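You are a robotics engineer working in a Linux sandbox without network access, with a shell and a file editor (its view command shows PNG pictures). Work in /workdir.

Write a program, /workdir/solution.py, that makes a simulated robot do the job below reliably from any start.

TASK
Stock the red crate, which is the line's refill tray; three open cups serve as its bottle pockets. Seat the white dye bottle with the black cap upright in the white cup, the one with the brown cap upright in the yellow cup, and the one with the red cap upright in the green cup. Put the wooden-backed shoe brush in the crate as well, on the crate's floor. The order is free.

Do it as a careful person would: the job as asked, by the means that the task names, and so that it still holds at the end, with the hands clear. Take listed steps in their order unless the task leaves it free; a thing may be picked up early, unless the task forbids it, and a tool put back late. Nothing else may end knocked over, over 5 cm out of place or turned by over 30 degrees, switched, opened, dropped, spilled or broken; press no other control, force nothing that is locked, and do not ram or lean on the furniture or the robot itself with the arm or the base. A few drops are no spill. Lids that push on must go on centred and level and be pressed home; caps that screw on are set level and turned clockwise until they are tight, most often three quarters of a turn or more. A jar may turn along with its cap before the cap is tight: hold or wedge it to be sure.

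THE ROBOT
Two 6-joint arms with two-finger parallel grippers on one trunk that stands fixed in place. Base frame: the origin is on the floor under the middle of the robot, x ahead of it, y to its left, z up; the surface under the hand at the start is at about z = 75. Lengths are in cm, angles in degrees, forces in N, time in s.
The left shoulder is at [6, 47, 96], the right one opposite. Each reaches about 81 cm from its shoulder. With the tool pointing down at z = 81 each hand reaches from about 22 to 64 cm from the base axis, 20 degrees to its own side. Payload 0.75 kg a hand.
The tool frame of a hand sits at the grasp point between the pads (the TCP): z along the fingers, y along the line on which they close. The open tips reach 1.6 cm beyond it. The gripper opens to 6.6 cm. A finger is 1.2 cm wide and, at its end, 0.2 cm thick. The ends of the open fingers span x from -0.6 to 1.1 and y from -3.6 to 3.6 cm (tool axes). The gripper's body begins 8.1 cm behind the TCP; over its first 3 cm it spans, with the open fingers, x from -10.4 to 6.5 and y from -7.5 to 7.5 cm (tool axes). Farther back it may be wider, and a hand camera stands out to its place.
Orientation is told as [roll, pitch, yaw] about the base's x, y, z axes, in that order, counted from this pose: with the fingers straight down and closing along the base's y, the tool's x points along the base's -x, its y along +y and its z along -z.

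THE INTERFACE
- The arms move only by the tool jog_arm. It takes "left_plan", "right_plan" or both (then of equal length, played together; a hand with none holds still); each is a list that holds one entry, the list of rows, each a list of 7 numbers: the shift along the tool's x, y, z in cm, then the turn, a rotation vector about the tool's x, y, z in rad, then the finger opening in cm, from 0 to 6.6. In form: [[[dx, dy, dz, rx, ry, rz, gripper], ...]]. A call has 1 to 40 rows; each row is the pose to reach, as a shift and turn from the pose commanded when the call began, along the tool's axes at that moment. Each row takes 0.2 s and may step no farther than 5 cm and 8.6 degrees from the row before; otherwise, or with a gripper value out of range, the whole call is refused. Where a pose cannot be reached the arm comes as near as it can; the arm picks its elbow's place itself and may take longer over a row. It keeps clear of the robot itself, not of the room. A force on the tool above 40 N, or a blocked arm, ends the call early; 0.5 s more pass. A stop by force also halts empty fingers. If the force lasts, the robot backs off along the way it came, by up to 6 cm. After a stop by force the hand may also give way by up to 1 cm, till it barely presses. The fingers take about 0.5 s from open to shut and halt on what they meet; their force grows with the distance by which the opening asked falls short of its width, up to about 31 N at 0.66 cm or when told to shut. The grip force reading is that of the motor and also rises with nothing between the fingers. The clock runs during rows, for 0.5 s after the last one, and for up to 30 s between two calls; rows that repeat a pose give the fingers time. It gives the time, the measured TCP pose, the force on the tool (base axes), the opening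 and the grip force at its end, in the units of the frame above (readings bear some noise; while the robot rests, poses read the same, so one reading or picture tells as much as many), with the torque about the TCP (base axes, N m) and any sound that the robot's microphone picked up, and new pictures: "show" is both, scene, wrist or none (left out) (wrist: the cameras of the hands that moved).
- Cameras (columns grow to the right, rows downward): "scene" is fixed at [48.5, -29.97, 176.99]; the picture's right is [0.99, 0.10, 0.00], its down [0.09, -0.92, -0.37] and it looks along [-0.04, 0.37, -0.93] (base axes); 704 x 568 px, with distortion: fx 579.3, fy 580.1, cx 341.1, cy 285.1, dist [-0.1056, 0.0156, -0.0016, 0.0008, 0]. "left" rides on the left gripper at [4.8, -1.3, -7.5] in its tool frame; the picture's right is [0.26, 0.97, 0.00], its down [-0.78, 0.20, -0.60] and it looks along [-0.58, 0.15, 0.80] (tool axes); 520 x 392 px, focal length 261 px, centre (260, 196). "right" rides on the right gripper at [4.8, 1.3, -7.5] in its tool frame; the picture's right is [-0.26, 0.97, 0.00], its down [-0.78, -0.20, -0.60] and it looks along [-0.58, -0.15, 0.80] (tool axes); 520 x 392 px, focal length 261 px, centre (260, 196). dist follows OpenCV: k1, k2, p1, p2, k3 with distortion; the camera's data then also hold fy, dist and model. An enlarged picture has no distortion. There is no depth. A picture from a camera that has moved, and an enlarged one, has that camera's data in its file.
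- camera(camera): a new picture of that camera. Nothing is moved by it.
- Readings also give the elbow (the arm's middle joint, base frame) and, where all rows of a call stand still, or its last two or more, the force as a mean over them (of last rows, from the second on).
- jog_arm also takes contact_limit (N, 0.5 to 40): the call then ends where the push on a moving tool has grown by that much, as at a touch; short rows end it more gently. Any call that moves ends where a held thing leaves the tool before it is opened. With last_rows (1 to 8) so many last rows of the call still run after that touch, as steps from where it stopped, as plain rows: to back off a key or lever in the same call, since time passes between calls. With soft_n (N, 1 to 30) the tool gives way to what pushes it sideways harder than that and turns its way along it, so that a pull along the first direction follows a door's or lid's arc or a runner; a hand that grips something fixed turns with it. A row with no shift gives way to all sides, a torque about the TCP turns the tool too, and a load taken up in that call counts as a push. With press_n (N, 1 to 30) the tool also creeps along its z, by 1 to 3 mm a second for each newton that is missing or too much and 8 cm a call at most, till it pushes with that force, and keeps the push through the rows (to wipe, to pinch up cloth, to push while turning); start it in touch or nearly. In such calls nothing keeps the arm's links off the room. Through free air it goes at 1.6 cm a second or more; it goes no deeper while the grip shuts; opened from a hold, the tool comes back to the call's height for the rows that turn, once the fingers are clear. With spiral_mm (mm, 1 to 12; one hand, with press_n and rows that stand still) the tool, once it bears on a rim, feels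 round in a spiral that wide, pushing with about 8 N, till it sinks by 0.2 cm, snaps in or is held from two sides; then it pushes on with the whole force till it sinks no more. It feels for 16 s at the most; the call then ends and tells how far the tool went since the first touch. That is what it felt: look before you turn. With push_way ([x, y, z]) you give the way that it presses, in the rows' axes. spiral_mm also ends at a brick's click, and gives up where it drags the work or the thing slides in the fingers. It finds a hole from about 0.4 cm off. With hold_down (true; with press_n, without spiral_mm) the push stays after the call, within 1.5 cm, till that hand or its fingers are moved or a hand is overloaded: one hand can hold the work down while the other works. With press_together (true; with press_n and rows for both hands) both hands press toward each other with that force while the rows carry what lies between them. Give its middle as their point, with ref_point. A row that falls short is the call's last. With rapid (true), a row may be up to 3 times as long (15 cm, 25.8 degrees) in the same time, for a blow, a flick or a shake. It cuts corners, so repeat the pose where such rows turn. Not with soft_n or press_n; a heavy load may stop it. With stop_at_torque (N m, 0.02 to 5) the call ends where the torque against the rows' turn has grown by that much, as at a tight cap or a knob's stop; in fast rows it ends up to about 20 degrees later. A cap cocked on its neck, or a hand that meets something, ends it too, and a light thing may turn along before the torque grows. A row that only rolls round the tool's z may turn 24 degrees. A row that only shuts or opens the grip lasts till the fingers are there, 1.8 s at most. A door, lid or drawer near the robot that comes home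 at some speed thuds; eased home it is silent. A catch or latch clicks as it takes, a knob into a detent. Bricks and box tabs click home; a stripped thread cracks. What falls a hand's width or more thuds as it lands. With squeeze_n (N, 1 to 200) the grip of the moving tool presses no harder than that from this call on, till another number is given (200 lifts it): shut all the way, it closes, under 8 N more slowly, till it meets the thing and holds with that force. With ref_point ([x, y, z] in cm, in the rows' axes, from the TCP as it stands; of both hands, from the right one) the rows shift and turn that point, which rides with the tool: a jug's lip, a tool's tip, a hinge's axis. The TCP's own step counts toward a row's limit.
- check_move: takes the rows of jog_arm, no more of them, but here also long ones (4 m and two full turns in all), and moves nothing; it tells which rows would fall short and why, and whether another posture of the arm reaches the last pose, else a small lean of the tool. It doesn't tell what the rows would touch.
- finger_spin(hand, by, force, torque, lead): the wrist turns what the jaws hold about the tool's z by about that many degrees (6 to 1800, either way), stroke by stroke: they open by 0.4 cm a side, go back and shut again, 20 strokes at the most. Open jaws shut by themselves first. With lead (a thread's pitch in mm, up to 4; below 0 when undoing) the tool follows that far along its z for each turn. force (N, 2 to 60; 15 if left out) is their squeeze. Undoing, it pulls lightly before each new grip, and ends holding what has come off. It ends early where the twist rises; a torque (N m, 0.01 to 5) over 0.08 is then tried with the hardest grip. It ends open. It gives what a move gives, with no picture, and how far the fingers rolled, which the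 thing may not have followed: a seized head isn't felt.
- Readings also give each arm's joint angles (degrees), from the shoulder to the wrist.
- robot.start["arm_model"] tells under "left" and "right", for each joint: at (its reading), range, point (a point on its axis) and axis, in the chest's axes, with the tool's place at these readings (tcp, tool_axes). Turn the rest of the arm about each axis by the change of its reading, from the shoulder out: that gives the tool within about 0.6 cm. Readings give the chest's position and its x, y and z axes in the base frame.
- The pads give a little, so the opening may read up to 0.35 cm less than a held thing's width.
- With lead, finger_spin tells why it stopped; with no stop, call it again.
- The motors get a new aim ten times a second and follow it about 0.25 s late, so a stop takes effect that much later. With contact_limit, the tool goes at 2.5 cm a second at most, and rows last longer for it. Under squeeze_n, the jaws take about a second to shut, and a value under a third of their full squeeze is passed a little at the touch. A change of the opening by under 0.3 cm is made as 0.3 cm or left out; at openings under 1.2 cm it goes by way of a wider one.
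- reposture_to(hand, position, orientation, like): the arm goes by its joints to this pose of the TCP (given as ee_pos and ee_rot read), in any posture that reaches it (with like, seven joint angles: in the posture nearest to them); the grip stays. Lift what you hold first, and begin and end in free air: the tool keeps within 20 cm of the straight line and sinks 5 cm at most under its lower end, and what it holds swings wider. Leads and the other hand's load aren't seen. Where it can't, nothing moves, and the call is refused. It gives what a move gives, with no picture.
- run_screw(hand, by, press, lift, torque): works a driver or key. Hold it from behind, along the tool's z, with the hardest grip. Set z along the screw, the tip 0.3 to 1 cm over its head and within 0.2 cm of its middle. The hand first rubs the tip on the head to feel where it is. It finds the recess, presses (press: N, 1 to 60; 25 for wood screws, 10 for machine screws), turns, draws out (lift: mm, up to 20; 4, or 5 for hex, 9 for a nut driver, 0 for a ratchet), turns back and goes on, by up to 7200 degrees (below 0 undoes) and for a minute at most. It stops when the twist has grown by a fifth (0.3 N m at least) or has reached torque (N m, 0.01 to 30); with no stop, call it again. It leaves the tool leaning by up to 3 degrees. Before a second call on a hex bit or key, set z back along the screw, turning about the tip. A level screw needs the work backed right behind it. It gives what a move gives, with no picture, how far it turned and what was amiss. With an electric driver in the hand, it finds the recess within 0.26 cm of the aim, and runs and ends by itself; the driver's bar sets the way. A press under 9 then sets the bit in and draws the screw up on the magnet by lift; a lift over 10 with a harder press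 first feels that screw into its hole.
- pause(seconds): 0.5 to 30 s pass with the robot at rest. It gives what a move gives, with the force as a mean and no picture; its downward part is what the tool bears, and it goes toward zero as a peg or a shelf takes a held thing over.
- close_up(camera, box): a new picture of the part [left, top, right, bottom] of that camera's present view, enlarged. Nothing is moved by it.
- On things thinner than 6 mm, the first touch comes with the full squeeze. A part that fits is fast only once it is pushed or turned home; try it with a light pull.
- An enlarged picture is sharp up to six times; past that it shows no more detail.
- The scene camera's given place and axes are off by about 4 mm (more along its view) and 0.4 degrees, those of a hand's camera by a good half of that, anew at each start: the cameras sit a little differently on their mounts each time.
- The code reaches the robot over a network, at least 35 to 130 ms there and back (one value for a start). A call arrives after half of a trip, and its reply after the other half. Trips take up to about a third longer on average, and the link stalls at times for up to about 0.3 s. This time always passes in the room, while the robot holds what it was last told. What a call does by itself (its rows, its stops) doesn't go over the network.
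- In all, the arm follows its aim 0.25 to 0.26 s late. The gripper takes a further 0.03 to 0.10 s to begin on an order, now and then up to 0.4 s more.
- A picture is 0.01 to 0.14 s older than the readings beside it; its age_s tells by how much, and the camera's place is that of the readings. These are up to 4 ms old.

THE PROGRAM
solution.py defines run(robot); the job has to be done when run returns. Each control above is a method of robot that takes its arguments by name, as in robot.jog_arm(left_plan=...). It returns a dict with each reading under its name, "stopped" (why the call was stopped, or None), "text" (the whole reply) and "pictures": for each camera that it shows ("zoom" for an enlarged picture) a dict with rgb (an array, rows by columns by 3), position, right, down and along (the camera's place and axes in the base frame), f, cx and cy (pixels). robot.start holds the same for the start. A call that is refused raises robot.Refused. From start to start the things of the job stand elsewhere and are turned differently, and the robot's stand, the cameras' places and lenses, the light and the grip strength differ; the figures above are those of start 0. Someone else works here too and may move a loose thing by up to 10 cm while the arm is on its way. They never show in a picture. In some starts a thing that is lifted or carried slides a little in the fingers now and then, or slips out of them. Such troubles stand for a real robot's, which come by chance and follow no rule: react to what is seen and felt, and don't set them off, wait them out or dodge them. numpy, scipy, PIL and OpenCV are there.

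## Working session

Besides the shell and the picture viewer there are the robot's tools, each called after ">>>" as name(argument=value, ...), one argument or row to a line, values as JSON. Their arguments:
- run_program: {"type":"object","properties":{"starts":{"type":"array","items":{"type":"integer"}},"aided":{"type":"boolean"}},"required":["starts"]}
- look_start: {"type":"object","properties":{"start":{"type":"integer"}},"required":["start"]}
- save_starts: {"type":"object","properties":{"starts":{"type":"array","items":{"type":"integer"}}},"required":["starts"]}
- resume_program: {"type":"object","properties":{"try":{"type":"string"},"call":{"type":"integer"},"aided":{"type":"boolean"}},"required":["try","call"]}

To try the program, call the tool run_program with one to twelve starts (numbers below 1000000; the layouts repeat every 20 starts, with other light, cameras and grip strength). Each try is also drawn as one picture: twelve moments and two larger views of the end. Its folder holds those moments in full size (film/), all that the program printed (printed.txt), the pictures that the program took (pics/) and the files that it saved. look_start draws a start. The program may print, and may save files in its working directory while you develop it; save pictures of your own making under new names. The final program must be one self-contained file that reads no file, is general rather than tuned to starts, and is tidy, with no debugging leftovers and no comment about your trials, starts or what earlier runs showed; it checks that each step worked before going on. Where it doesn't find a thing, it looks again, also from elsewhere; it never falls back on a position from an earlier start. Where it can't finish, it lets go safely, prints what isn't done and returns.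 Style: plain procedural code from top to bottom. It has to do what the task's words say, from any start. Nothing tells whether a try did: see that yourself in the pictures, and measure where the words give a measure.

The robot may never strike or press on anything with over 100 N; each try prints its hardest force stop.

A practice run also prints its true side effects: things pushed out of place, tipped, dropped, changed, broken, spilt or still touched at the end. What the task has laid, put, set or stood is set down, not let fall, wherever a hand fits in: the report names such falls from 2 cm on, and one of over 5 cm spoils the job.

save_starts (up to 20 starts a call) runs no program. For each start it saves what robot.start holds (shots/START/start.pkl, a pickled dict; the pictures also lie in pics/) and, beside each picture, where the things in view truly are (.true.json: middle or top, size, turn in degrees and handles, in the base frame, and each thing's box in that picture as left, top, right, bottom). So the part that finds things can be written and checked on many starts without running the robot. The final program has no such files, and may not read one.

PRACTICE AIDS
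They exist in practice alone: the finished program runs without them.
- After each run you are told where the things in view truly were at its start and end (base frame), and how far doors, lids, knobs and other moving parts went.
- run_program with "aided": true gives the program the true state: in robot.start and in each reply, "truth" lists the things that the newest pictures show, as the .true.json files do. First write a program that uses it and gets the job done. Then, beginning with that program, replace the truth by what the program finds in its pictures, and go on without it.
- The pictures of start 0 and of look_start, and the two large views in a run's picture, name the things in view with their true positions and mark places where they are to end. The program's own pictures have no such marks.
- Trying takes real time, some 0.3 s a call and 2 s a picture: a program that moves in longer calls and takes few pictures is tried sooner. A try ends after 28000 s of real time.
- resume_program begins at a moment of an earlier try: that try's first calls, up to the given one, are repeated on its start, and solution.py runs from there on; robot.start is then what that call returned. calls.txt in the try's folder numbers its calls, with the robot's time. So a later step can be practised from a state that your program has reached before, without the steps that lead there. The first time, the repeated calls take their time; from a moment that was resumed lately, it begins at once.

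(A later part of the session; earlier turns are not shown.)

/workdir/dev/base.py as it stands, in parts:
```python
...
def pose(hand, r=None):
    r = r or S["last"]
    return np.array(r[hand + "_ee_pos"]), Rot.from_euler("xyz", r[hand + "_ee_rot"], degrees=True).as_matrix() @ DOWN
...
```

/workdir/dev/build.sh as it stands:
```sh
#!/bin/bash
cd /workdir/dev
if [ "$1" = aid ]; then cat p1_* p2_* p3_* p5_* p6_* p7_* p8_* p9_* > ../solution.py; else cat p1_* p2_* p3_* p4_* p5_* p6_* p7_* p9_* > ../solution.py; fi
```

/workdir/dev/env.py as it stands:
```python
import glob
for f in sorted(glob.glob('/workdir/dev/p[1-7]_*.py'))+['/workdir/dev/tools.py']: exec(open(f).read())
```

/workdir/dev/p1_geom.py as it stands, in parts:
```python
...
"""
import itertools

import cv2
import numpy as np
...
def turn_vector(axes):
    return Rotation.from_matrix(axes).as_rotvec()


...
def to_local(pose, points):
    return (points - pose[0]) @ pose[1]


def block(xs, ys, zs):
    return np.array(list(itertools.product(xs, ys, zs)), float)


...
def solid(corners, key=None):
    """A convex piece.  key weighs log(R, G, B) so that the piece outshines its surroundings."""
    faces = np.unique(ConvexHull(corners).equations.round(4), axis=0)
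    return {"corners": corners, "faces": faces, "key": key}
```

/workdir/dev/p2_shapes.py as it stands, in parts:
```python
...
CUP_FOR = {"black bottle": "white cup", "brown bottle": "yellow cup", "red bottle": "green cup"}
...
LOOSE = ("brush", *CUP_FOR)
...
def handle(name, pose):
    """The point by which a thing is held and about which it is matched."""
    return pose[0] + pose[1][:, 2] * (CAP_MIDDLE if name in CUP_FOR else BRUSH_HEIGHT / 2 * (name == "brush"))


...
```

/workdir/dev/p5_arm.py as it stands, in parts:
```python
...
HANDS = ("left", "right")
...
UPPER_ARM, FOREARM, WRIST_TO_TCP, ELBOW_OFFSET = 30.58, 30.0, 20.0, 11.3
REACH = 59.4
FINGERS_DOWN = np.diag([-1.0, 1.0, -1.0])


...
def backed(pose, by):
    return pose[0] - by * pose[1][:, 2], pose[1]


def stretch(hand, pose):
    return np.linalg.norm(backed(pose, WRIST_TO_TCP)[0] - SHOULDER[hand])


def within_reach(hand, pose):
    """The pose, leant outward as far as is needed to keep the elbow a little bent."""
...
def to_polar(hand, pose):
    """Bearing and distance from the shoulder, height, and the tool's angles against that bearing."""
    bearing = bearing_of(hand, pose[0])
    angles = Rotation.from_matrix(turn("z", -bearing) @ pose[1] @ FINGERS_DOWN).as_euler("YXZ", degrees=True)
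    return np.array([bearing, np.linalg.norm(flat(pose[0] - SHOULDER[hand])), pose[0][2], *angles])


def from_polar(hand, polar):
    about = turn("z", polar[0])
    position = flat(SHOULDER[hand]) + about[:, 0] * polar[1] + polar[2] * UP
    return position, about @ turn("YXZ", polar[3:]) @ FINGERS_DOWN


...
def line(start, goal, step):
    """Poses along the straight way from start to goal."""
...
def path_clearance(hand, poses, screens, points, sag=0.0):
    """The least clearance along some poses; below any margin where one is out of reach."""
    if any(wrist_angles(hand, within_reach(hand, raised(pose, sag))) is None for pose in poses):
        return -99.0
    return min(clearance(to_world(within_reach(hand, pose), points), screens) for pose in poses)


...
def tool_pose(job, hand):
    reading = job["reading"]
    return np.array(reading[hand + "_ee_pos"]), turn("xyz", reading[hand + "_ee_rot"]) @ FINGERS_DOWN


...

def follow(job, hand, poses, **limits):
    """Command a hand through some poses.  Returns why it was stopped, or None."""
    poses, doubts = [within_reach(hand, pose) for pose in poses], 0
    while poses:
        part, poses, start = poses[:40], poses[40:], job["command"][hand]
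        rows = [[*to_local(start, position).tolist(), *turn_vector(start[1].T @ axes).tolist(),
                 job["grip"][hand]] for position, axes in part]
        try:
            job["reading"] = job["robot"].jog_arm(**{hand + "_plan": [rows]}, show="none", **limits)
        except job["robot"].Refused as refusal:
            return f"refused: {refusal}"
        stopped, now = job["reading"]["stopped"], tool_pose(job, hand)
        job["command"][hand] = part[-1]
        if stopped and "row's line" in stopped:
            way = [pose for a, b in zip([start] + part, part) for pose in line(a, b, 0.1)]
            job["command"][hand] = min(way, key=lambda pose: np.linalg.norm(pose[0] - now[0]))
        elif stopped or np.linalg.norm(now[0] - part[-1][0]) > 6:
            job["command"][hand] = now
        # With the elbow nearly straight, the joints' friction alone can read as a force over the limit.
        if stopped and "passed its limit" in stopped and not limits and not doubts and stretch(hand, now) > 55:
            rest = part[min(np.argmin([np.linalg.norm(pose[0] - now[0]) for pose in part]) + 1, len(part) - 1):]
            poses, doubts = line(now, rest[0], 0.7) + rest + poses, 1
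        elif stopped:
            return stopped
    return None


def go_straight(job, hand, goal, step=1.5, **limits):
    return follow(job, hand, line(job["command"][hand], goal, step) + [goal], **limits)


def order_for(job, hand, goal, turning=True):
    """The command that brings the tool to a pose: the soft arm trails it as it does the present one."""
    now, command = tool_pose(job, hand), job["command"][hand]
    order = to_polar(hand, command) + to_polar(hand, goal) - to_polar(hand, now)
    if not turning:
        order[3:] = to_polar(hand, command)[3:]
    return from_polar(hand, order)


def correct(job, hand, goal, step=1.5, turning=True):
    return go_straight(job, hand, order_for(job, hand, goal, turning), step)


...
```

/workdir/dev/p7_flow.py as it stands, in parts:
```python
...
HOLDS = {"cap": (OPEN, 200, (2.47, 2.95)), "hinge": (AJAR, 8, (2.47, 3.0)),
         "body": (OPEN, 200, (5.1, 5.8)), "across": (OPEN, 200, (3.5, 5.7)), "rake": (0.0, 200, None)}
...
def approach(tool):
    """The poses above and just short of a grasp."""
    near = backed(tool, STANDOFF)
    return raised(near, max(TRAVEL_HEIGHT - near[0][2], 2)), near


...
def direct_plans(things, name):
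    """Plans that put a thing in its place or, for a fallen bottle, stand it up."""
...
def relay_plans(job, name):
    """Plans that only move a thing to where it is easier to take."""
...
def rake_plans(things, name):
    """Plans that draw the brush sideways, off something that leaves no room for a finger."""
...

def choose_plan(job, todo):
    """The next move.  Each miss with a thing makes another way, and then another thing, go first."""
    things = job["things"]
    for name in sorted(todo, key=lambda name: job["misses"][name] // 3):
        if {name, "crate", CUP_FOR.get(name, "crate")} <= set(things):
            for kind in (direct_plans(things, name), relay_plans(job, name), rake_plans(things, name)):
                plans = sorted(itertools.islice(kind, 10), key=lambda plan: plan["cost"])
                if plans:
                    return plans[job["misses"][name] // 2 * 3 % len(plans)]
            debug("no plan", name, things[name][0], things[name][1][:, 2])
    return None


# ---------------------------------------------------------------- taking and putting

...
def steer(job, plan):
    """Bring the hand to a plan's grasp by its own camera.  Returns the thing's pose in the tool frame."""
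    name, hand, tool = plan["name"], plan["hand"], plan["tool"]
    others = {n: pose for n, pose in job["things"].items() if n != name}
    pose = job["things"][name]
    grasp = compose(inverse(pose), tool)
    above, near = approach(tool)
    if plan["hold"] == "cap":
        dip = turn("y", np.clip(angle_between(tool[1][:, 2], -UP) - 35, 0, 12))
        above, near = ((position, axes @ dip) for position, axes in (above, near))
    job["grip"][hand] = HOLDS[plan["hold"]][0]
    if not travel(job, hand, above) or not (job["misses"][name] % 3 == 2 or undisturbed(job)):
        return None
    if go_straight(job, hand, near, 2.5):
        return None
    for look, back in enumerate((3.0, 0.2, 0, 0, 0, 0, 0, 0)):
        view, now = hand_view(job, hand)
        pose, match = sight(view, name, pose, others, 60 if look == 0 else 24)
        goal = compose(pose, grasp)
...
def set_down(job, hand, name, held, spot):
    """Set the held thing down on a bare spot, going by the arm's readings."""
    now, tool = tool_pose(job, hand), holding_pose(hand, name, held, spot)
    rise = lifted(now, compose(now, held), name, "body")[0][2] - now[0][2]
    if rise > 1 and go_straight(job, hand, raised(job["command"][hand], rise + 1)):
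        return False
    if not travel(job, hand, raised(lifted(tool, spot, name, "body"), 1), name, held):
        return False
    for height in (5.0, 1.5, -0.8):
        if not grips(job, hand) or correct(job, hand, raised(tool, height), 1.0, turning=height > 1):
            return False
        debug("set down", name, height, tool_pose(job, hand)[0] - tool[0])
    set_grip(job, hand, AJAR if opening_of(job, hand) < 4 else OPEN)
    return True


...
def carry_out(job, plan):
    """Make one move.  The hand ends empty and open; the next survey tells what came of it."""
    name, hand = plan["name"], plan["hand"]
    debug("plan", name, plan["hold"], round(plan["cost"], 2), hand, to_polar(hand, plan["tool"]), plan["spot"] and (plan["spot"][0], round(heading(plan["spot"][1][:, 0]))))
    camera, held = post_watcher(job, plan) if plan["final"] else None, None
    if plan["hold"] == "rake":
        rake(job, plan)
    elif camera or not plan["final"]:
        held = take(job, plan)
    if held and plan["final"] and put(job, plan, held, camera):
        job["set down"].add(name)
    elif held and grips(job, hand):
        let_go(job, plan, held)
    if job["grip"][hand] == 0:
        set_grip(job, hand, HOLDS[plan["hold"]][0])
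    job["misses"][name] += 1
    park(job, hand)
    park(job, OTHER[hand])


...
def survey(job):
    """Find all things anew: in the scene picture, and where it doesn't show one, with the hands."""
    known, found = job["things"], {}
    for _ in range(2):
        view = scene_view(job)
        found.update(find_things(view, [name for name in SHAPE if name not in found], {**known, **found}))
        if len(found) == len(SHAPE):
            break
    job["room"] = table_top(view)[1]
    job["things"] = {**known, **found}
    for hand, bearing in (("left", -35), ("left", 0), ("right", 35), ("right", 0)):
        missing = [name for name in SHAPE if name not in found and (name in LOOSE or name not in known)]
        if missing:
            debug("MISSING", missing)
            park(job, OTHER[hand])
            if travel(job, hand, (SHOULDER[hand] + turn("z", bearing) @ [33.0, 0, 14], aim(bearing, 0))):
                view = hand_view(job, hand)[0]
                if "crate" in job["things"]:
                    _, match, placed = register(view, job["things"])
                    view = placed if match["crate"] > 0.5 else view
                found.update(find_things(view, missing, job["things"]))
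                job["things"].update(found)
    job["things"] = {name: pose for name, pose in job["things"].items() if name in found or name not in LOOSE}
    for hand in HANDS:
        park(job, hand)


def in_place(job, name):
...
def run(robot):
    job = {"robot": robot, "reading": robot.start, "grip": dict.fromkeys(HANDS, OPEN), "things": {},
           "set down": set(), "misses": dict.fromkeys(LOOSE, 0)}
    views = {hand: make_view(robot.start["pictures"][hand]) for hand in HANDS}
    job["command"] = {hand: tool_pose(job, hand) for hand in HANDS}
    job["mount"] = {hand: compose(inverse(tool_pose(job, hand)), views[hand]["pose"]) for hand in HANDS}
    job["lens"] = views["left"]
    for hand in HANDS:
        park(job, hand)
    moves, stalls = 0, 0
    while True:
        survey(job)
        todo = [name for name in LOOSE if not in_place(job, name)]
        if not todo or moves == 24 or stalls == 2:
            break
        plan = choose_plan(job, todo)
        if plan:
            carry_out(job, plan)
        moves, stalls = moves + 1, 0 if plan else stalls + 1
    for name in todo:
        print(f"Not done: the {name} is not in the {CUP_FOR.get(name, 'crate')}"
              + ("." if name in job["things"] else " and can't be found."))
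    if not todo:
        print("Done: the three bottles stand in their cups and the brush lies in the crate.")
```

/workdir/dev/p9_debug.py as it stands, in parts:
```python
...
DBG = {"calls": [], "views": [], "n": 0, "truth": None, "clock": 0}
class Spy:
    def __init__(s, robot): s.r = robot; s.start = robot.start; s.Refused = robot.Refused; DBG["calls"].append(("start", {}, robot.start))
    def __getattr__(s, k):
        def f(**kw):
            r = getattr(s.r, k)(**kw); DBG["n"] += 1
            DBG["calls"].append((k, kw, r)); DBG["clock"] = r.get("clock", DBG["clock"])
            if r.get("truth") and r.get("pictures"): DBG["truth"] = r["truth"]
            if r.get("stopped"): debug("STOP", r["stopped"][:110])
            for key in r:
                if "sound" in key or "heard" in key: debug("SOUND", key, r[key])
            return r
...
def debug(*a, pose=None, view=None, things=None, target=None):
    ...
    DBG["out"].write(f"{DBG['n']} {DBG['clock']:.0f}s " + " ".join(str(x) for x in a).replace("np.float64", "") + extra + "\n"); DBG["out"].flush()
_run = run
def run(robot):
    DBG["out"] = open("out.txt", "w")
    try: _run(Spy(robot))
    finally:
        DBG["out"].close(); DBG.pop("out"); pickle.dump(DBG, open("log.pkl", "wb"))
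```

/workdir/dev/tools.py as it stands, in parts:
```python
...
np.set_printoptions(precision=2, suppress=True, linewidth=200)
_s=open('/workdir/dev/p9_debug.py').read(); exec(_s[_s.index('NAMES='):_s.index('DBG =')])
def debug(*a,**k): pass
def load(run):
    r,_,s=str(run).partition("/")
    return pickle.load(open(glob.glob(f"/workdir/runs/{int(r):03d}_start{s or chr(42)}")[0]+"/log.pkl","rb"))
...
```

```bash
cd /workdir && python3 - <<'EOF'
def sub(f,a,b,n=1):
    s=open(f).read(); assert s.count(a)>=1,(f,a); open(f,'w').write(s.replace(a,b))
f='dev/p5_arm.py'
s=open(f).read()
a=s.index('def follow('); b=s.index('def go_straight')
s=s[:a]+'''def follow(job, hand, poses, **limits):
    """Command a hand through some poses.  Returns why it was stopped, or None."""
    poses, retries = [within_reach(hand, pose) for pose in poses], 0
    while poses:
        part, poses, start = poses[:40], poses[40:], job["command"][hand]
        trail = start[0] - tool_pose(job, hand)[0]
        rows = rows_from(start, part, job["grip"][hand])
        try:
            job["reading"] = job["robot"].jog_arm(**{hand + "_plan": [rows]}, show="none", **limits)
        except job["robot"].Refused as refusal:
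            return f"refused: {refusal}"
        now, short = tool_pose(job, hand), re.search("out of reach.*", job["reading"]["text"])
        stopped = job["reading"]["stopped"] or (short and short.group())
        job["command"][hand] = part[-1]
        if not stopped:
            continue
        way = [(k, pose) for k, ends in enumerate(zip([start] + part, part)) for pose in line(*ends, 0.1)]
        row, reached = min(way, key=lambda step: np.linalg.norm(step[1][0] - trail - now[0]))
        job["command"][hand] = now if "now the measured one" in stopped else reached
        # Two stops are the arm's own doing: with a nearly straight elbow its friction can read as
        # a force over the limit, and with a straight wrist it can balk at a single pose.
        friction = "passed its limit" in stopped and stretch(hand, now) > 55 and retries == 0
        if limits or not (friction or ("from this posture" in stopped and retries < 2)):
            return stopped
        rest, retries = part[min(row + 2, len(part) - 1):], retries + 1
        poses = line(job["command"][hand], rest[0], 1.5) + rest + poses
    return None


'''+s[b:]
s=s.replace('''def follow(''','''def rows_from(start, poses, opening):
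    return [[*to_local(start, position).tolist(), *turn_vector(start[1].T @ axes).tolist(), opening]
            for position, axes in poses]


def follow(''')
s=s.replace('''def order_for(job, hand, goal, turning=True):''','''def order_for(job, hand, goal, turning=(1, 1, 1)):''').replace('''    now, command = tool_pose(job, hand), job["command"][hand]
    order = to_polar(hand, command) + to_polar(hand, goal) - to_polar(hand, now)
    if not turning:
        order[3:] = to_polar(hand, command)[3:]
    return from_polar(hand, order)
''','''    lack = to_polar(hand, goal) - to_polar(hand, tool_pose(job, hand))
    return from_polar(hand, to_polar(hand, job["command"][hand]) + lack * [1, 1, 1, *turning])
''').replace('step=1.5, turning=True):','step=1.5, turning=(1, 1, 1)):')
s=s.replace('''REACH = 59.4
''','''REACH = 59.4
PLINTH = (np.zeros(3), np.eye(3)), solid(block((-20, 17.5), (-60, 60), (60, 83)))
''').replace("points), screens) for pose in poses)","points), screens + [PLINTH]) for pose in poses)")
open(f,'w').write(s)
sub('dev/p1_geom.py','import itertools\n','import itertools\nimport re\n')
f='dev/p7_flow.py'
sub(f,'''        if plan["hold"] == "cap":
            goal = goal[0], tool[1]
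        if correct(job, hand, backed(goal, back), turning=look == 0 or (look == 1 and plan["hold"] != "cap")):
''','''        turning = (look < 2,) * 3
        if plan["hold"] == "cap":
            goal, turning = (goal[0], tool[1]), (look == 0, 0, look == 0)
        if correct(job, hand, backed(goal, back), turning=turning):
''')
sub(f,"turning=height > 1)","turning=(height > 1,) * 3)")
s=open(f).read()
a=s.index('def choose_plan('); b=s.index('# ---------------------------------------------------------------- taking')
s=s[:a]+'''def meets_body(job, plan):
    """Whether the robot would refuse a grasp for coming too near itself."""
    hand, (position, axes) = plan["hand"], plan["tool"]
    poses = [within_reach(hand, pose) for pose in (*approach(plan["tool"]), (position - [0.6, 0, 0], axes))]
    rows = rows_from(job["command"][hand], poses, HOLDS[plan["hold"]][0])
    return "robot's body" in job["robot"].check_move(**{hand + "_plan": [rows]})["text"]


def rotated(items, by):
    return items[by % len(items):] + items[:by % len(items)] if items else items


def choose_plan(job, todo):
    """The next move.  As tries come to nothing, other grasps, other kinds of move and other things go first."""
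    things = job["things"]
    for name in sorted(todo, key=lambda name: job["tries"][name] // 4):
        if {name, "crate", CUP_FOR.get(name, "crate")} <= set(things):
            misses = job["misses"][name]
            for kind in rotated([direct_plans(things, name), relay_plans(job, name), rake_plans(things, name)], misses // 4):
                for plan in rotated(sorted(itertools.islice(kind, 10), key=lambda plan: plan["cost"]), misses // 2 * 3):
                    if not meets_body(job, plan):
                        return plan
            debug("no plan", name, things[name][0], things[name][1][:, 2])
    return None


'''+s[b:]
s=s.replace('''    job["misses"][name] += 1
''','''    job["tries"][name] += 1
    job["misses"][name] += 1
''')
s=s.replace('''"misses": dict.fromkeys(LOOSE, 0)}''','''"tries": dict.fromkeys(LOOSE, 0), "misses": dict.fromkeys(LOOSE, 0)}''')
s=s.replace('''if name in found or name not in LOOSE}
''','''if name in found or name not in LOOSE}
    for name in set(LOOSE) & set(found) & set(known):
        if np.linalg.norm(handle(name, found[name]) - handle(name, known[name])) > 3:
            job["misses"][name] = 0
''')
open(f,'w').write(s)
f='dev/p9_debug.py'
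sub(f,'''DBG["calls"].append(("start", {}, robot.start))
''','''DBG["calls"].append(("start", {}, robot.start))
    def resumed(s):
        if s.start.get("clock") != 0:
            s.start = {**s.r.pause(seconds=0.5), "pictures": {h: s.r.camera(camera=h)["pictures"][h] for h in HANDS}}
            DBG["calls"][0] = ("start", {}, s.start); DBG["resumed"] = True
        return s
''')
sub(f,"_run(Spy(robot))","_run(Spy(robot).resumed())")
sub(f,'''            for key in r:
''','''            if "out of reach" in r.get("text", ""): debug("SHORT", re.search("out of reach.*", r["text"]).group()[45:170])
            for key in r:
''')
sub(f,"_run = run\n",'''_in_place = in_place
def in_place(job, name):
    if DBG.pop("resumed", None): job["set down"] |= set(LOOSE)
    return _in_place(job, name)
_run = run
''')
EOF
dev/build.sh; python3 - <<'EOF'
exec(open('/workdir/dev/env.py').read())
for run,k in (('14/9',107),('14/13',135),('13/9',68)): print(load(run)['calls'][k][2]['stopped'])
EOF
```

```text
stopped in row 4 (right hand): the held thing left the tool; the commanded pose is now the measured one
stopped in row 4 (right hand): the force on the tool passed its limit at 40 N (the readings are from after the stop); the commanded pose is now the measured one
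stopped in row 2 (right hand): the force on the tool passed its limit at 40 N (the readings are from after the stop); the commanded pose is now the measured one
```

>>> resume_program(
  try="014_start9",
  call=111,
  aided=true,
)

```text
start 9: the program ran to its end; ended at 379 s after 96 calls; force stops 0; side effects: none; picture: runs/016_start9/film.png
truly, at the start (base frame, cm): black dye bottle middle [36.0, 41.0, 82.4], turned -90.0 degrees; mix cup top [50.0, 26.0, 75.8], turned -90.0 degrees; brown dye bottle middle [49.0, 41.0, 82.4], turned -90.0 degrees; mixed cup top [50.0, 15.0, 75.8], turned -90.0 degrees; red dye bottle middle [33.0, -11.0, 82.4], turned -90.0 degrees; dirty cup top [50.0, 4.0, 75.8], turned -90.0 degrees; shoe brush middle [50.0, -12.0, 76.9], turned 0.0 degrees; reject crate middle [44.0, 15.0, 80.0], turned -90.0 degrees; red dye bottle cap middle [33.0, -11.0, 89.2], turned -90.0 degrees; black dye bottle cap middle [36.0, 41.0, 89.2], turned -90.0 degrees; brown dye bottle cap middle [49.0, 41.0, 89.2], turned -90.0 degrees; used glue cup middle [50.0, 4.0, 79.4], turned -90.0 degrees; batch cup middle [50.0, 15.0, 79.9], turned -90.0 degrees; mixing cup middle [50.0, 26.0, 79.9], turned -90.0 degrees; outsole middle [40.3, -38.0, 78.6], turned -86.0 degrees; outsole middle [40.3, -37.0, 77.3], turned -90.0 degrees
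truly, at the end (base frame, cm): black dye bottle middle [50.3, 25.8, 83.2], turned -105.0 degrees; mix cup top [50.0, 26.0, 75.8], turned -90.0 degrees; brown dye bottle middle [50.4, 14.9, 83.2], turned -119.0 degrees; mixed cup top [50.0, 15.0, 75.8], turned -90.0 degrees; red dye bottle middle [49.9, 4.3, 83.2], turned -67.0 degrees; dirty cup top [50.0, 4.0, 75.8], turned -90.0 degrees; shoe brush middle [39.3, 6.8, 77.3], turned 90.0 degrees; reject crate middle [44.0, 15.0, 80.0], turned -90.0 degrees; outsole middle [40.3, -38.0, 78.6], turned -86.0 degrees; outsole middle [40.3, -37.0, 77.3], turned -90.0 degrees; pattern board middle [46.0, -41.0, 75.8], turned -88.0 degrees; black dye bottle cap middle [50.3, 25.8, 89.9], turned -105.0 degrees; outsole middle [52.3, -40.9, 78.6], turned -79.0 degrees
Done: the three bottles stand in their cups and the brush lies in the crate.
```

```bash
cd /workdir; ls; ls dev runs; wc -l dev/p*.py; cat dev/build.sh; tail -60 runs/016_start9/out.txt
```

```text
dev
my
pics
runs
shots
solution.py
start0
dev:
base.py
boxfit.py
brief.py
build.sh
e1.py
e2.py
e3.py
e4.py
e5.py
e6.py
e7.py
e8.py
env.py
mont.py
p1_geom.py
p2_shapes.py
p3_fit.py
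p4_find.py
p5_arm.py
p6_handcam.py
p7_flow.py
p8_aid.py
p9_debug.py
sv.py
tools.py

runs:
002_start0
003_start0
004_start0
005_start0
006_start0
007_start0
008_start0
009_start0
009_start3
009_start7
010_start0
010_start13
010_start7
011_start0
011_start16
011_start7
012_start7
013_start0
013_start13
013_start7
013_start9
014_start1
014_start13
014_start16
014_start2
014_start4
014_start9
015_start9
016_start9
   80 dev/p1_geom.py
   89 dev/p2_shapes.py
  179 dev/p3_fit.py
  200 dev/p4_find.py
  203 dev/p5_arm.py
  105 dev/p6_handcam.py
  528 dev/p7_flow.py
   14 dev/p8_aid.py
   57 dev/p9_debug.py
 1455 total
#!/bin/bash
cd /workdir/dev
if [ "$1" = aid ]; then cat p1_* p2_* p3_* p5_* p6_* p7_* p8_* p9_* > ../solution.py; else cat p1_* p2_* p3_* p4_* p5_* p6_* p7_* p9_* > ../solution.py; fi
36 263s let go red bottle [ 50.73 -15.    77.79]
36 263s travel right [ 43.94 -14.53  92.71] (0, 0)
38 271s STOP stopped in row 8 (right hand): the held thing left the tool; the commanded pose is now the measured one
38 271s SOUND heard thud
38 271s let go red bottle [30.2  -9.53 77.79]
40 275s travel right [ 24.13 -55.45 110.  ] (0, 0)
43 284s found crate 0.88 | off [-0.4 -0.6 -0. ] ax [-0.  0.]
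43 284s found white cup 0.97
43 284s found yellow cup 0.84
43 284s found green cup 0.66 | off [-0.5 -0.3  0. ] ax [ 0. -0.]
43 284s found brown bottle 1.0 stands | off [-0.4 -0.4  0. ] ax [0. 0.]
43 284s found red bottle 1.0 lies | off [14.1 -2.  -0. ] ax [-0. -0.]
43 284s found black bottle 0.94 stands | off [-0.4 -0.4  0. ] ax [-0.  0.]
43 284s found brush 0.98 | off [-0.6 -0.3 -0. ] ax [-0.  0.]
44 284s plan red bottle hinge -0.59 right [ 47.22  44.5   78.74   0.     0.   -53.63] None
44 284s travel right [ 36.23 -14.34  99.  ] (0, 0)
48 295s take red bottle 3.0 match 0.96 error [0.19 0.71 7.52] | off [-0.2  0.7  0.3] ax [-0.1 -0.6] v9
50 297s take red bottle 0.2 match 0.96 error [ 0.03 -0.05  2.83] | off [-0.3  0.6  0.4] ax [-0.1 -0.5] v10
52 298s take red bottle 0 match 0.87 error [ 0.17 -0.21  0.13] | off [-0.5  0.6  0.5] ax [0. 0.] v11
53 301s width 2.65
56 309s lifted red bottle match 0.96 w 2.61 slid [0.43 0.17 0.69] tilt 3 | off [-0.3  0.7  0.3] ax [ 1.  -0.7] v12
56 309s let go red bottle [ 26.4 -14.4  75. ]
56 309s travel right [ 27.14 -14.39 105.37] (0, 0)
58 315s set down red bottle 5.0 [-0.17 -0.12  5.89]
59 317s set down red bottle 1.5 [0.07 0.07 1.98]
60 318s set down red bottle -0.8 [0.29 0.31 0.26]
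62 322s travel right [ 24.13 -55.45 110.  ] (0, 0)
64 329s found crate 0.92 | off [-0.4 -0.6 -0. ] ax [-0.  0.]
64 329s found white cup 0.97
64 329s found yellow cup 0.84 | off [-0.6 -0.2  0. ] ax [-0.  0.]
64 329s found green cup 0.66 | off [-0.5 -0.3  0. ] ax [ 0. -0.]
64 329s found brown bottle 1.0 stands | off [-0.4 -0.4  0. ] ax [0. 0.]
64 329s found red bottle 1.0 stands | off [-0.6 -0.4  0. ] ax [-0.  0.]
64 329s found black bottle 0.95 stands | off [-0.4 -0.4 -0. ] ax [-0.  0.]
64 329s found brush 1.0 | off [-0.6 -0.3 -0. ] ax [-0.  0.]
65 329s plan red bottle cap 3.6 right [ 57.38  37.05  89.88 -40.     0.     0.  ] (array([49.48,  3.66, 75.8 ]), 0)
65 329s travel left [ 31.41   9.08 100.25] (0, 0)
67 339s register {'crate': 0.77, 'white cup': 0.93, 'green cup': 0.99, 'yellow cup': 0.92} v13
67 339s travel right [ 23.55 -19.58  99.  ] (0, 0)
71 346s take red bottle 3.0 match 1.0 error [-0.66  0.17  7.36] | off [-0.3 -0.4  0.5] ax [-1.3 -0.2] v14
73 347s take red bottle 0.2 match 1.0 error [ 0.15 -0.17  3.06] | off [-0.1 -0.6  0.4] ax [-1.5 -0.4] v15
75 348s take red bottle 0 match 1.0 error [-0.67 -0.05  0.18] | off [-0.2 -0.8  0.3] ax [-1.8  0.2] v16
77 350s take red bottle 0 match 1.0 error [ 0.11 -0.01 -0.05] | off [-0.1 -0.7  0.3] ax [-1.8 -0.1] v17
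78 352s width 2.65
80 355s lifted red bottle match 0.99 w 2.65 slid [-0.01 -0.04 -0.01] tilt 3 | off [-0.5 -0.3  0.3] ax [-1.2  0.4] v18
80 355s travel right [ 49.12   3.33 104.4 ] (0, 0)
82 359s put red bottle [0.9, 1.0] error [  0.09   0.24 -14.7 ] askew 1.4 w 2.65 | off [-0.6  0.1  0. ] ax [ 0.  -0.3] v19
84 361s put red bottle [0.98, 1.0] error [ -0.21   0.03 -10.26] askew 0.1 w 2.65 | off [-0.5  0.2 -0. ] ax [0. 0.] v20
86 363s put red bottle [1.0, 0.95] error [ 0.02  0.07 -5.16] askew 0.7 w 2.65 | off [-0.5  0.1 -0. ] ax [-0.2 -0.3] v21
88 365s put red bottle [1.0, 0.88] error [ 0.02 -0.28  0.08] askew 0.6 w 2.65 | off [-0.6  0.2 -0.1] ax [0.3 0.3] v22
90 368s travel right [ 24.13 -55.45 110.  ] (0, 0)
91 373s travel left [ 24.13  55.45 110.  ] (0, 0)
93 379s found crate 0.93 | off [-0.4 -0.6 -0. ] ax [-0.  0.]
93 379s found white cup 0.99 | off [-0.5 -0.4  0. ] ax [ 0. -0.]
93 379s found yellow cup 0.84 | off [-0.6 -0.3  0. ] ax [-0.  0.]
93 379s found green cup 0.66 | off [-0.5 -0.4  0. ] ax [ 0. -0.]
93 379s found brown bottle 1.0 stands | off [-0.4 -0.4  0. ] ax [0. 0.]
93 379s found red bottle 1.0 stands | off [-0.5 -0.4 -0. ] ax [0. 0.]
93 379s found black bottle 0.95 stands | off [-0.4 -0.4 -0. ] ax [-0.  0.]
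93 379s found brush 1.0 | off [-0.6 -0.3 -0. ] ax [-0.  0.]
```

```bash
cd /workdir; cat dev/p1_geom.py dev/p2_shapes.py dev/p3_fit.py
```

```text
"""Stock the red crate: three dye bottles into their cups, the shoe brush onto its floor.

Lengths are in cm and angles in degrees.  A pose is a pair (position, 3 x 3 axes).
"""
import itertools
import re

import cv2
import numpy as np
from scipy.spatial import ConvexHull
from scipy.spatial.transform import Rotation

UP = np.array([0.0, 0.0, 1.0])
TABLE = 75.0


# ---------------------------------------------------------------- geometry

def turn(axis, degrees):
    return Rotation.from_euler(axis, degrees, degrees=True).as_matrix()


def turn_by(vector):
    return Rotation.from_rotvec(vector).as_matrix()


def turn_vector(axes):
    return Rotation.from_matrix(axes).as_rotvec()


def unit(vector):
    return vector / (np.linalg.norm(vector, axis=-1, keepdims=True) + 1e-12)


def heading(vector):
    return np.degrees(np.arctan2(vector[1], vector[0]))


def angle_between(a, b):
    return np.degrees(np.arccos(np.clip(unit(a) @ unit(b), -1, 1)))


def turn_onto(a, b):
    """The smallest turn that takes direction a to direction b."""
    return turn_by(unit(np.cross(a, b)) * np.radians(angle_between(a, b)))


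def flat(vector):
    return np.array([vector[0], vector[1], 0.0])


def compose(a, b):
    return a[0] + a[1] @ b[0], a[1] @ b[1]


def inverse(pose):
    return -pose[1].T @ pose[0], pose[1].T


def to_world(pose, points):
    return points @ pose[1].T + pose[0]


def to_local(pose, points):
    return (points - pose[0]) @ pose[1]


def block(xs, ys, zs):
    return np.array(list(itertools.product(xs, ys, zs)), float)


def lathe(profile, sides=32):
    a = np.arange(sides) * 2 * np.pi / sides
    return np.vstack([np.c_[r * np.cos(a), r * np.sin(a), np.full(sides, z)] for z, r in profile])


def solid(corners, key=None):
    """A convex piece.  key weighs log(R, G, B) so that the piece outshines its surroundings."""
    faces = np.unique(ConvexHull(corners).equations.round(4), axis=0)
    return {"corners": corners, "faces": faces, "key": key}


# ---------------------------------------------------------------- what the things look like

WHITE, DARK, RED = (0, 0, 1), (0, 0, -1), (1, -1, 0)
YELLOW, GREEN, WOOD = (0, 1, -1), (-1, 1, 0), (0, 1.5, 0)

BOTTLE_RADIUS, BOTTLE_HEIGHT, CAP_MIDDLE = 2.79, 15.1, 14.15
BOTTLE = [solid(lathe([(0.0, 2.7), (0.2, 2.79), (7.8, 2.79)]), WHITE),
          solid(lathe([(7.8, 2.79), (10.03, 2.79)])),
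          solid(lathe([(10.03, 2.79), (11.6, 2.79), (13.18, 0.98)]), WHITE),
          solid(lathe([(13.18, 1.35), (15.1, 1.35)]), DARK)]
BRUSH_HEIGHT, BRUSH_ROLLS = 3.8, (0, 81, -81, 180)
BRUSH = [solid(block((-8, 8), (-2.6, 2.6), (2.4, 3.8)), WOOD),
         solid(block((-7.5, 7.5), (-2.2, 2.2), (0, 2.4)), DARK)]
CRATE_HEIGHT, CRATE_FLOOR = 10.0, 0.4
CRATE_INSIDE = np.array([17.4, 12.4])
CRATE_OUTLINE = [solid(np.vstack([block((-18.65, 18.65), (-13.65, 13.65), (9.4, 10.05)),
                                  block((-18, 18), (-13, 13), (0,))]), RED)]
CRATE_WALLS = [solid(block(xs, ys, (0, CRATE_HEIGHT))) for xs, ys in (
    ((-18.7, 18.7), (-13.7, -12.4)), ((-18.7, 18.7), (12.4, 13.7)),
    ((-18.7, -17.4), (-13.7, 13.7)), ((17.4, 18.7), (-13.7, 13.7)))]
CUPS = {"white cup": solid(lathe([(0, 4.0), (9.1, 4.52)]), WHITE),
        "yellow cup": solid(lathe([(0, 3.92), (9.05, 4.33)]), YELLOW),
        "green cup": solid(lathe([(0, 3.9), (8.1, 4.0)]), GREEN)}
CUP_FLOOR = 0.4
CUP_FOR = {"black bottle": "white cup", "brown bottle": "yellow cup", "red bottle": "green cup"}
SHAPE = {"crate": CRATE_OUTLINE, "brush": BRUSH, **dict.fromkeys(CUP_FOR, BOTTLE),
         **{name: [cup] for name, cup in CUPS.items()}}
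LOOSE = ("brush", *CUP_FOR)
BULK = {**SHAPE, "crate": CRATE_WALLS}


def handle(name, pose):
    """The point by which a thing is held and about which it is matched."""
    return pose[0] + pose[1][:, 2] * (CAP_MIDDLE if name in CUP_FOR else BRUSH_HEIGHT / 2 * (name == "brush"))


def middle_of(name, pose):
    return pose[0] + pose[1][:, 2] * height_of(name) / 2


def laid(name, point, axes):
    """The pose, with given axes, in which a loose thing rests with its middle over a point."""
    lowest = (THING_POINTS[name] @ axes[2]).min()
    return point - flat(axes[:, 2]) * height_of(name) / 2 - lowest * UP, axes


def nearest_roll(axes, rolls):
    """The brush's axes, level along its length, at whichever roll is the nearest."""
    options = [turn("ZX", [heading(axes[:, 0]), roll]) for roll in rolls]
    return max(options, key=lambda option: option[:, 2] @ axes[:, 2])


def height_of(name):
    return max(piece["corners"][:, 2].max() for piece in SHAPE[name])


def stands(pose):
    return angle_between(pose[1][:, 2], UP) < 15


def hand_solids(opening):
    """The hand in its tool frame: fingers, rail, camera, bracket and wrist."""
    w = opening / 2
    fingers = [np.vstack([block((-0.6, 1.1), (s * w, s * (w + 0.3)), (1.6,)),
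                          block((-2.5, 2.5), (s * w, s * (w + 2.4)), (-3.8,)),
                          block((-2.0, 2.0), (s * w, s * (w + 2.4)), (-8.0,))]) for s in (-1, 1)]
    rest = [block((-2.2, 2.2), (-7.5, 7.5), (-11.5, -8.0)),
            block((2.2, 6.5), (-2.5, 2.5), (-10.5, -8.0)),
            block((-10.6, -2.2), (-2.5, 2.5), (-14.0, -8.3)),
            block((-3.0, 3.0), (-3.0, 3.0), (-23.0, -11.5))]
    return [solid(corners) for corners in fingers + rest]


def fill(pieces, spacing=1.3):
    """Points spread through some solids, for clearance tests."""
    points = []
    for piece in pieces:
        corners = piece["corners"][::1 if len(piece["corners"]) < 20 else 4]
        for a, b in itertools.combinations(corners, 2):
            points.append(np.linspace(a, b, int(np.linalg.norm(b - a) / spacing) + 2))
    points = np.vstack([piece["corners"] for piece in pieces] + points)
    return points[np.unique(np.round(points / spacing), axis=0, return_index=True)[1]]


OPEN, AJAR = 6.6, 4.6
HAND_POINTS = {opening: fill(hand_solids(opening)) for opening in (OPEN, AJAR, 0.0)}
THING_POINTS = {"brush": fill(BRUSH), **dict.fromkeys(CUP_FOR, fill(BOTTLE))}


# ---------------------------------------------------------------- fitting outlines to pictures

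def make_view(picture):
    """A pinhole camera pose and the logarithm of its colours."""
    rgb, f = picture["rgb"], picture["f"]
    centre = np.array([picture["cx"], picture["cy"]], float)
    if "dist" in picture:
        given = np.array([[f, 0, centre[0]], [0, picture.get("fy", f), centre[1]], [0, 0, 1]])
        ideal = np.array([[f, 0, centre[0]], [0, f, centre[1]], [0, 0, 1]])
        rgb = cv2.undistort(rgb, given, np.array(picture["dist"], float), None, ideal)
    axes = turn_by(turn_vector(np.array([picture[k] for k in ("right", "down", "along")]).T))
    smooth = cv2.GaussianBlur(rgb.astype(np.float32), (0, 0), 0.8)
    return {"pose": (np.array(picture["position"], float), axes), "f": f, "centre": centre - 0.5,
            "size": np.array(rgb.shape[1::-1]), "rgb": smooth, "log": np.log(smooth + 20),
            "screens": []}


def project(view, points):
    local = to_local(view["pose"], points)
    return local[..., :2] / np.maximum(local[..., 2:], 0.5) * view["f"] + view["centre"]


def at_height(view, pixel, z):
    """Where the ray through a pixel meets a level plane."""
    origin, axes = view["pose"]
    ray = axes @ np.append((pixel - view["centre"]) / view["f"], 1)
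    return origin + ray * (z - origin[2]) / ray[2]


def sample(image, pixels):
    spots = pixels.reshape(-1, pixels.shape[-2], 2).astype(np.float32)
    values = cv2.remap(image, spots, None, cv2.INTER_LINEAR, borderValue=(np.nan,) * 3)
    return values.reshape(*pixels.shape[:-1], -1)


def in_sight(view, points, screens):
    """Which points lie in the picture with none of the (pose, solid) screens before them."""
    pixels = project(view, points)
    clear = np.all((pixels > 3) & (pixels < view["size"] - 4), axis=1)
    clear &= to_local(view["pose"], points)[:, 2] > 1.5
    clear &= np.isfinite(sample(view["log"], pixels)[:, 0])
    starts = points + 0.15 * unit(view["pose"][0] - points)
    for pose, piece in screens:
        normals, offsets = piece["faces"][:, :3], piece["faces"][:, 3]
        near = to_local(pose, starts) @ normals.T + offsets
        far = to_local(pose, view["pose"][0]) @ normals.T + offsets
        crossing = near / np.where(np.abs(near - far) < 1e-9, 1e-9, near - far)
        enters = np.where(near > 0, np.where(far > 0, 2, crossing), 0).max(axis=1)
        leaves = np.where((near <= 0) & (far > 0), crossing, 1).min(axis=1)
        clear &= enters > leaves
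    return clear


def screens_of(things, but=()):
    return [(pose, piece) for name, pose in things.items() if name not in but for piece in BULK[name]]


def outline(view, name, pose, screens, spacing=4.0):
    """Visible points on the outlines of a thing's pieces, their outward normals and colour keys."""
    found = []
    for piece in SHAPE[name]:
        if piece["key"] is None:
            continue
        corners = to_world(pose, piece["corners"])
        pixels = project(view, corners)
        ring = cv2.convexHull(pixels.astype(np.float32), returnPoints=False)[:, 0]
        a, b = ring, np.roll(ring, -1)
        sides = pixels[b] - pixels[a]
        lengths = np.linalg.norm(sides, axis=1)
        run = np.append(0, np.cumsum(lengths))
        marks = np.linspace(0, run[-1], int(np.clip(run[-1] / spacing, 12, 240)), endpoint=False)
        k = np.minimum(np.searchsorted(run, marks, side="right") - 1, len(ring) - 1)
        share = ((marks - run[k]) / (lengths[k] + 1e-9))[:, None]
        depth = np.maximum(to_local(view["pose"], corners)[:, 2:], 0.5)
        share = share / depth[b[k]] / (share / depth[b[k]] + (1 - share) / depth[a[k]])
        points = corners[a[k]] * (1 - share) + corners[b[k]] * share
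        normals = unit(sides[k, ::-1] * [1, -1])
        own = [(pose, other) for other in SHAPE[name] if other is not piece]
        keep = in_sight(view, points, screens + own + view["screens"])
        if piece["key"] == DARK:
            # A dark part is sure to stand out only against the rest of its own thing.
            keep &= ~in_sight(view, points + 8 * unit(points - view["pose"][0]), own)
        found.append(np.c_[points, normals, np.tile(piece["key"], (len(k), 1))][keep])
    found = np.vstack(found)
    return found[:, :3], found[:, 3:5], found[:, 5:]


def contrast(view, pixels, normals, keys, gap):
    """By how much the keyed colour falls from the inside to the outside of an outline."""
    step = sample(view["log"], pixels - gap * normals) - sample(view["log"], pixels + gap * normals)
    return (step * keys).sum(axis=-1)


def best_swing(view, edges, reach, stride, rolls=(0,)):
    """The turn about the camera, of up to reach pixels, that lays an outline best on the picture.

    Returns the turn in the base frame and a score of at most 1.
    """
    points, normals, keys = (part[::1 + len(part) // 160] for part in edges)
    if len(points) < 8:
        return np.eye(3), 0.0
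    steps = np.arange(-np.ceil(reach / stride), np.ceil(reach / stride) + 1) * stride / view["f"]
    swings = np.array(list(itertools.product(steps, steps, np.radians(rolls))))
    turns = turn_by(swings)
    rays = to_local(view["pose"], points) @ turns.transpose(0, 2, 1)
    pixels = rays[..., :2] / rays[..., 2:] * view["f"] + view["centre"]
    fall = contrast(view, pixels, normals, keys, max(1.5, stride))
    scores = np.nan_to_num(np.tanh(fall / 0.4), nan=0.1).mean(axis=1)
    scores -= 0.05 * (swings ** 2).sum(axis=1) / steps[-1] ** 2
    axes = view["pose"][1]
    return axes @ turns[scores.argmax()] @ axes.T, scores.max()


def swung(pose, swing, pivot):
    return pivot + swing @ (pose[0] - pivot), swing @ pose[1]


def find_edges(view, edges, reach):
    """For each outline point: how far along its normal the picture's edge lies, and how sure."""
    points, normals, keys = edges
    offsets = np.arange(-np.ceil(reach) - 1, np.ceil(reach) + 1.5, 0.5)
    spots = project(view, points) + offsets[:, None, None] * normals
    inside, outside = (np.exp(sample(view["log"], spots + gap * normals)) for gap in (-1.25, 1.25))
    # One brightness for the whole search line, or edges would shift toward their dark side.
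    level = np.nansum(inside + outside, axis=0) / np.maximum(np.isfinite(inside + outside).sum(axis=0) * 2, 1)
    fall = ((inside - outside) / (level + 1e-6) * keys).sum(axis=-1)
    peak = np.zeros(fall.shape, bool)
    peak[1:-1] = (fall[1:-1] >= fall[:-2]) & (fall[1:-1] > fall[2:])
    fall = np.nan_to_num(fall)
    liking = peak * np.tanh(fall / 0.5) * np.exp(-0.7 * (offsets[:, None] / reach) ** 2)
    k, n = np.clip(liking.argmax(axis=0), 1, len(offsets) - 2), np.arange(len(points))
    before, top, after = fall[k - 1, n], fall[k, n], fall[k + 1, n]
    fine = np.clip((before - after) / np.minimum(2 * (before - 2 * top + after), -1e-6), -0.5, 0.5)
    return offsets[k] + 0.5 * fine, peak[k, n] * np.clip((top - 0.08) / 0.17, 0, 1)


def fit(view, things, loose, reach, camera=(0,) * 6, prior=None):
    """Move things, and the camera, till the outlines lie on the picture's edges.

    loose names the things to match, each with its leeway along and about x, y, z; the rest only
    hide them.  Returns the new poses, the share of each outline that was found, and the view.
    """
    things, view, prior = dict(things), dict(view), {**things, "camera": view["pose"], **(prior or {})}
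    names = list(loose) + ["camera"]
    leeway = np.array([*loose.values(), camera], float) * [1, 1, 1, *[np.pi / 180] * 3] + 1e-6
    for span in np.append(np.geomspace(reach, 2.5, 6), [2.5, 2.0]):
        poses = {**things, "camera": view["pose"]}
        normal = np.diag(leeway.ravel() ** -2)
        pull = normal @ np.concatenate([np.append(handle(n, prior[n]) - handle(n, poses[n]),
                                                  turn_vector(prior[n][1] @ poses[n][1].T)) for n in names])
        rows, gaps, weights, match = [np.zeros((0, len(pull)))], [[]], [[]], {}
        for k, name in enumerate(loose):
            edges = outline(view, name, things[name], screens_of(things, but=[name]))
            points, normals, _ = edges
            match[name] = 0.0
            if len(points) < 8:
                continue
            gap, weight = find_edges(view, edges, span)
            match[name] = float(np.mean(weight * (np.abs(gap) < 2)))
            local = to_local(view["pose"], points)
            slope = np.c_[normals, -(normals * local[:, :2]).sum(axis=1) / local[:, 2]]
            slope = (slope * view["f"] / local[:, 2:]) @ view["pose"][1].T
            row = np.zeros((len(points), len(pull)))
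            row[:, 6 * k:6 * k + 6] = np.c_[slope, np.cross(points - handle(name, things[name]), slope)]
            row[:, -6:] = -np.c_[slope, np.cross(points - view["pose"][0], slope)]
            rows.append(row), gaps.append(gap), weights.append(weight)
        rows, gaps, weights = np.vstack(rows), np.concatenate(gaps), np.concatenate(weights)
        step = np.zeros(len(pull))
        for tolerance in (span, span / 2, span / 3):
            trust = 0.25 * weights / (1 + ((gaps - rows @ step) / tolerance) ** 2) ** 2 / (span / 2) ** 2
            step = np.linalg.solve(normal + (rows.T * trust) @ rows, pull + (rows.T * trust) @ gaps)
        for name, part in zip(names, step.reshape(-1, 6)):
            position, axes = swung(poses[name], turn_by(part[3:]), handle(name, poses[name]))
            poses[name] = position + part[:3], axes
        view["pose"] = poses.pop("camera")
        things = poses
    return things, match, view
```

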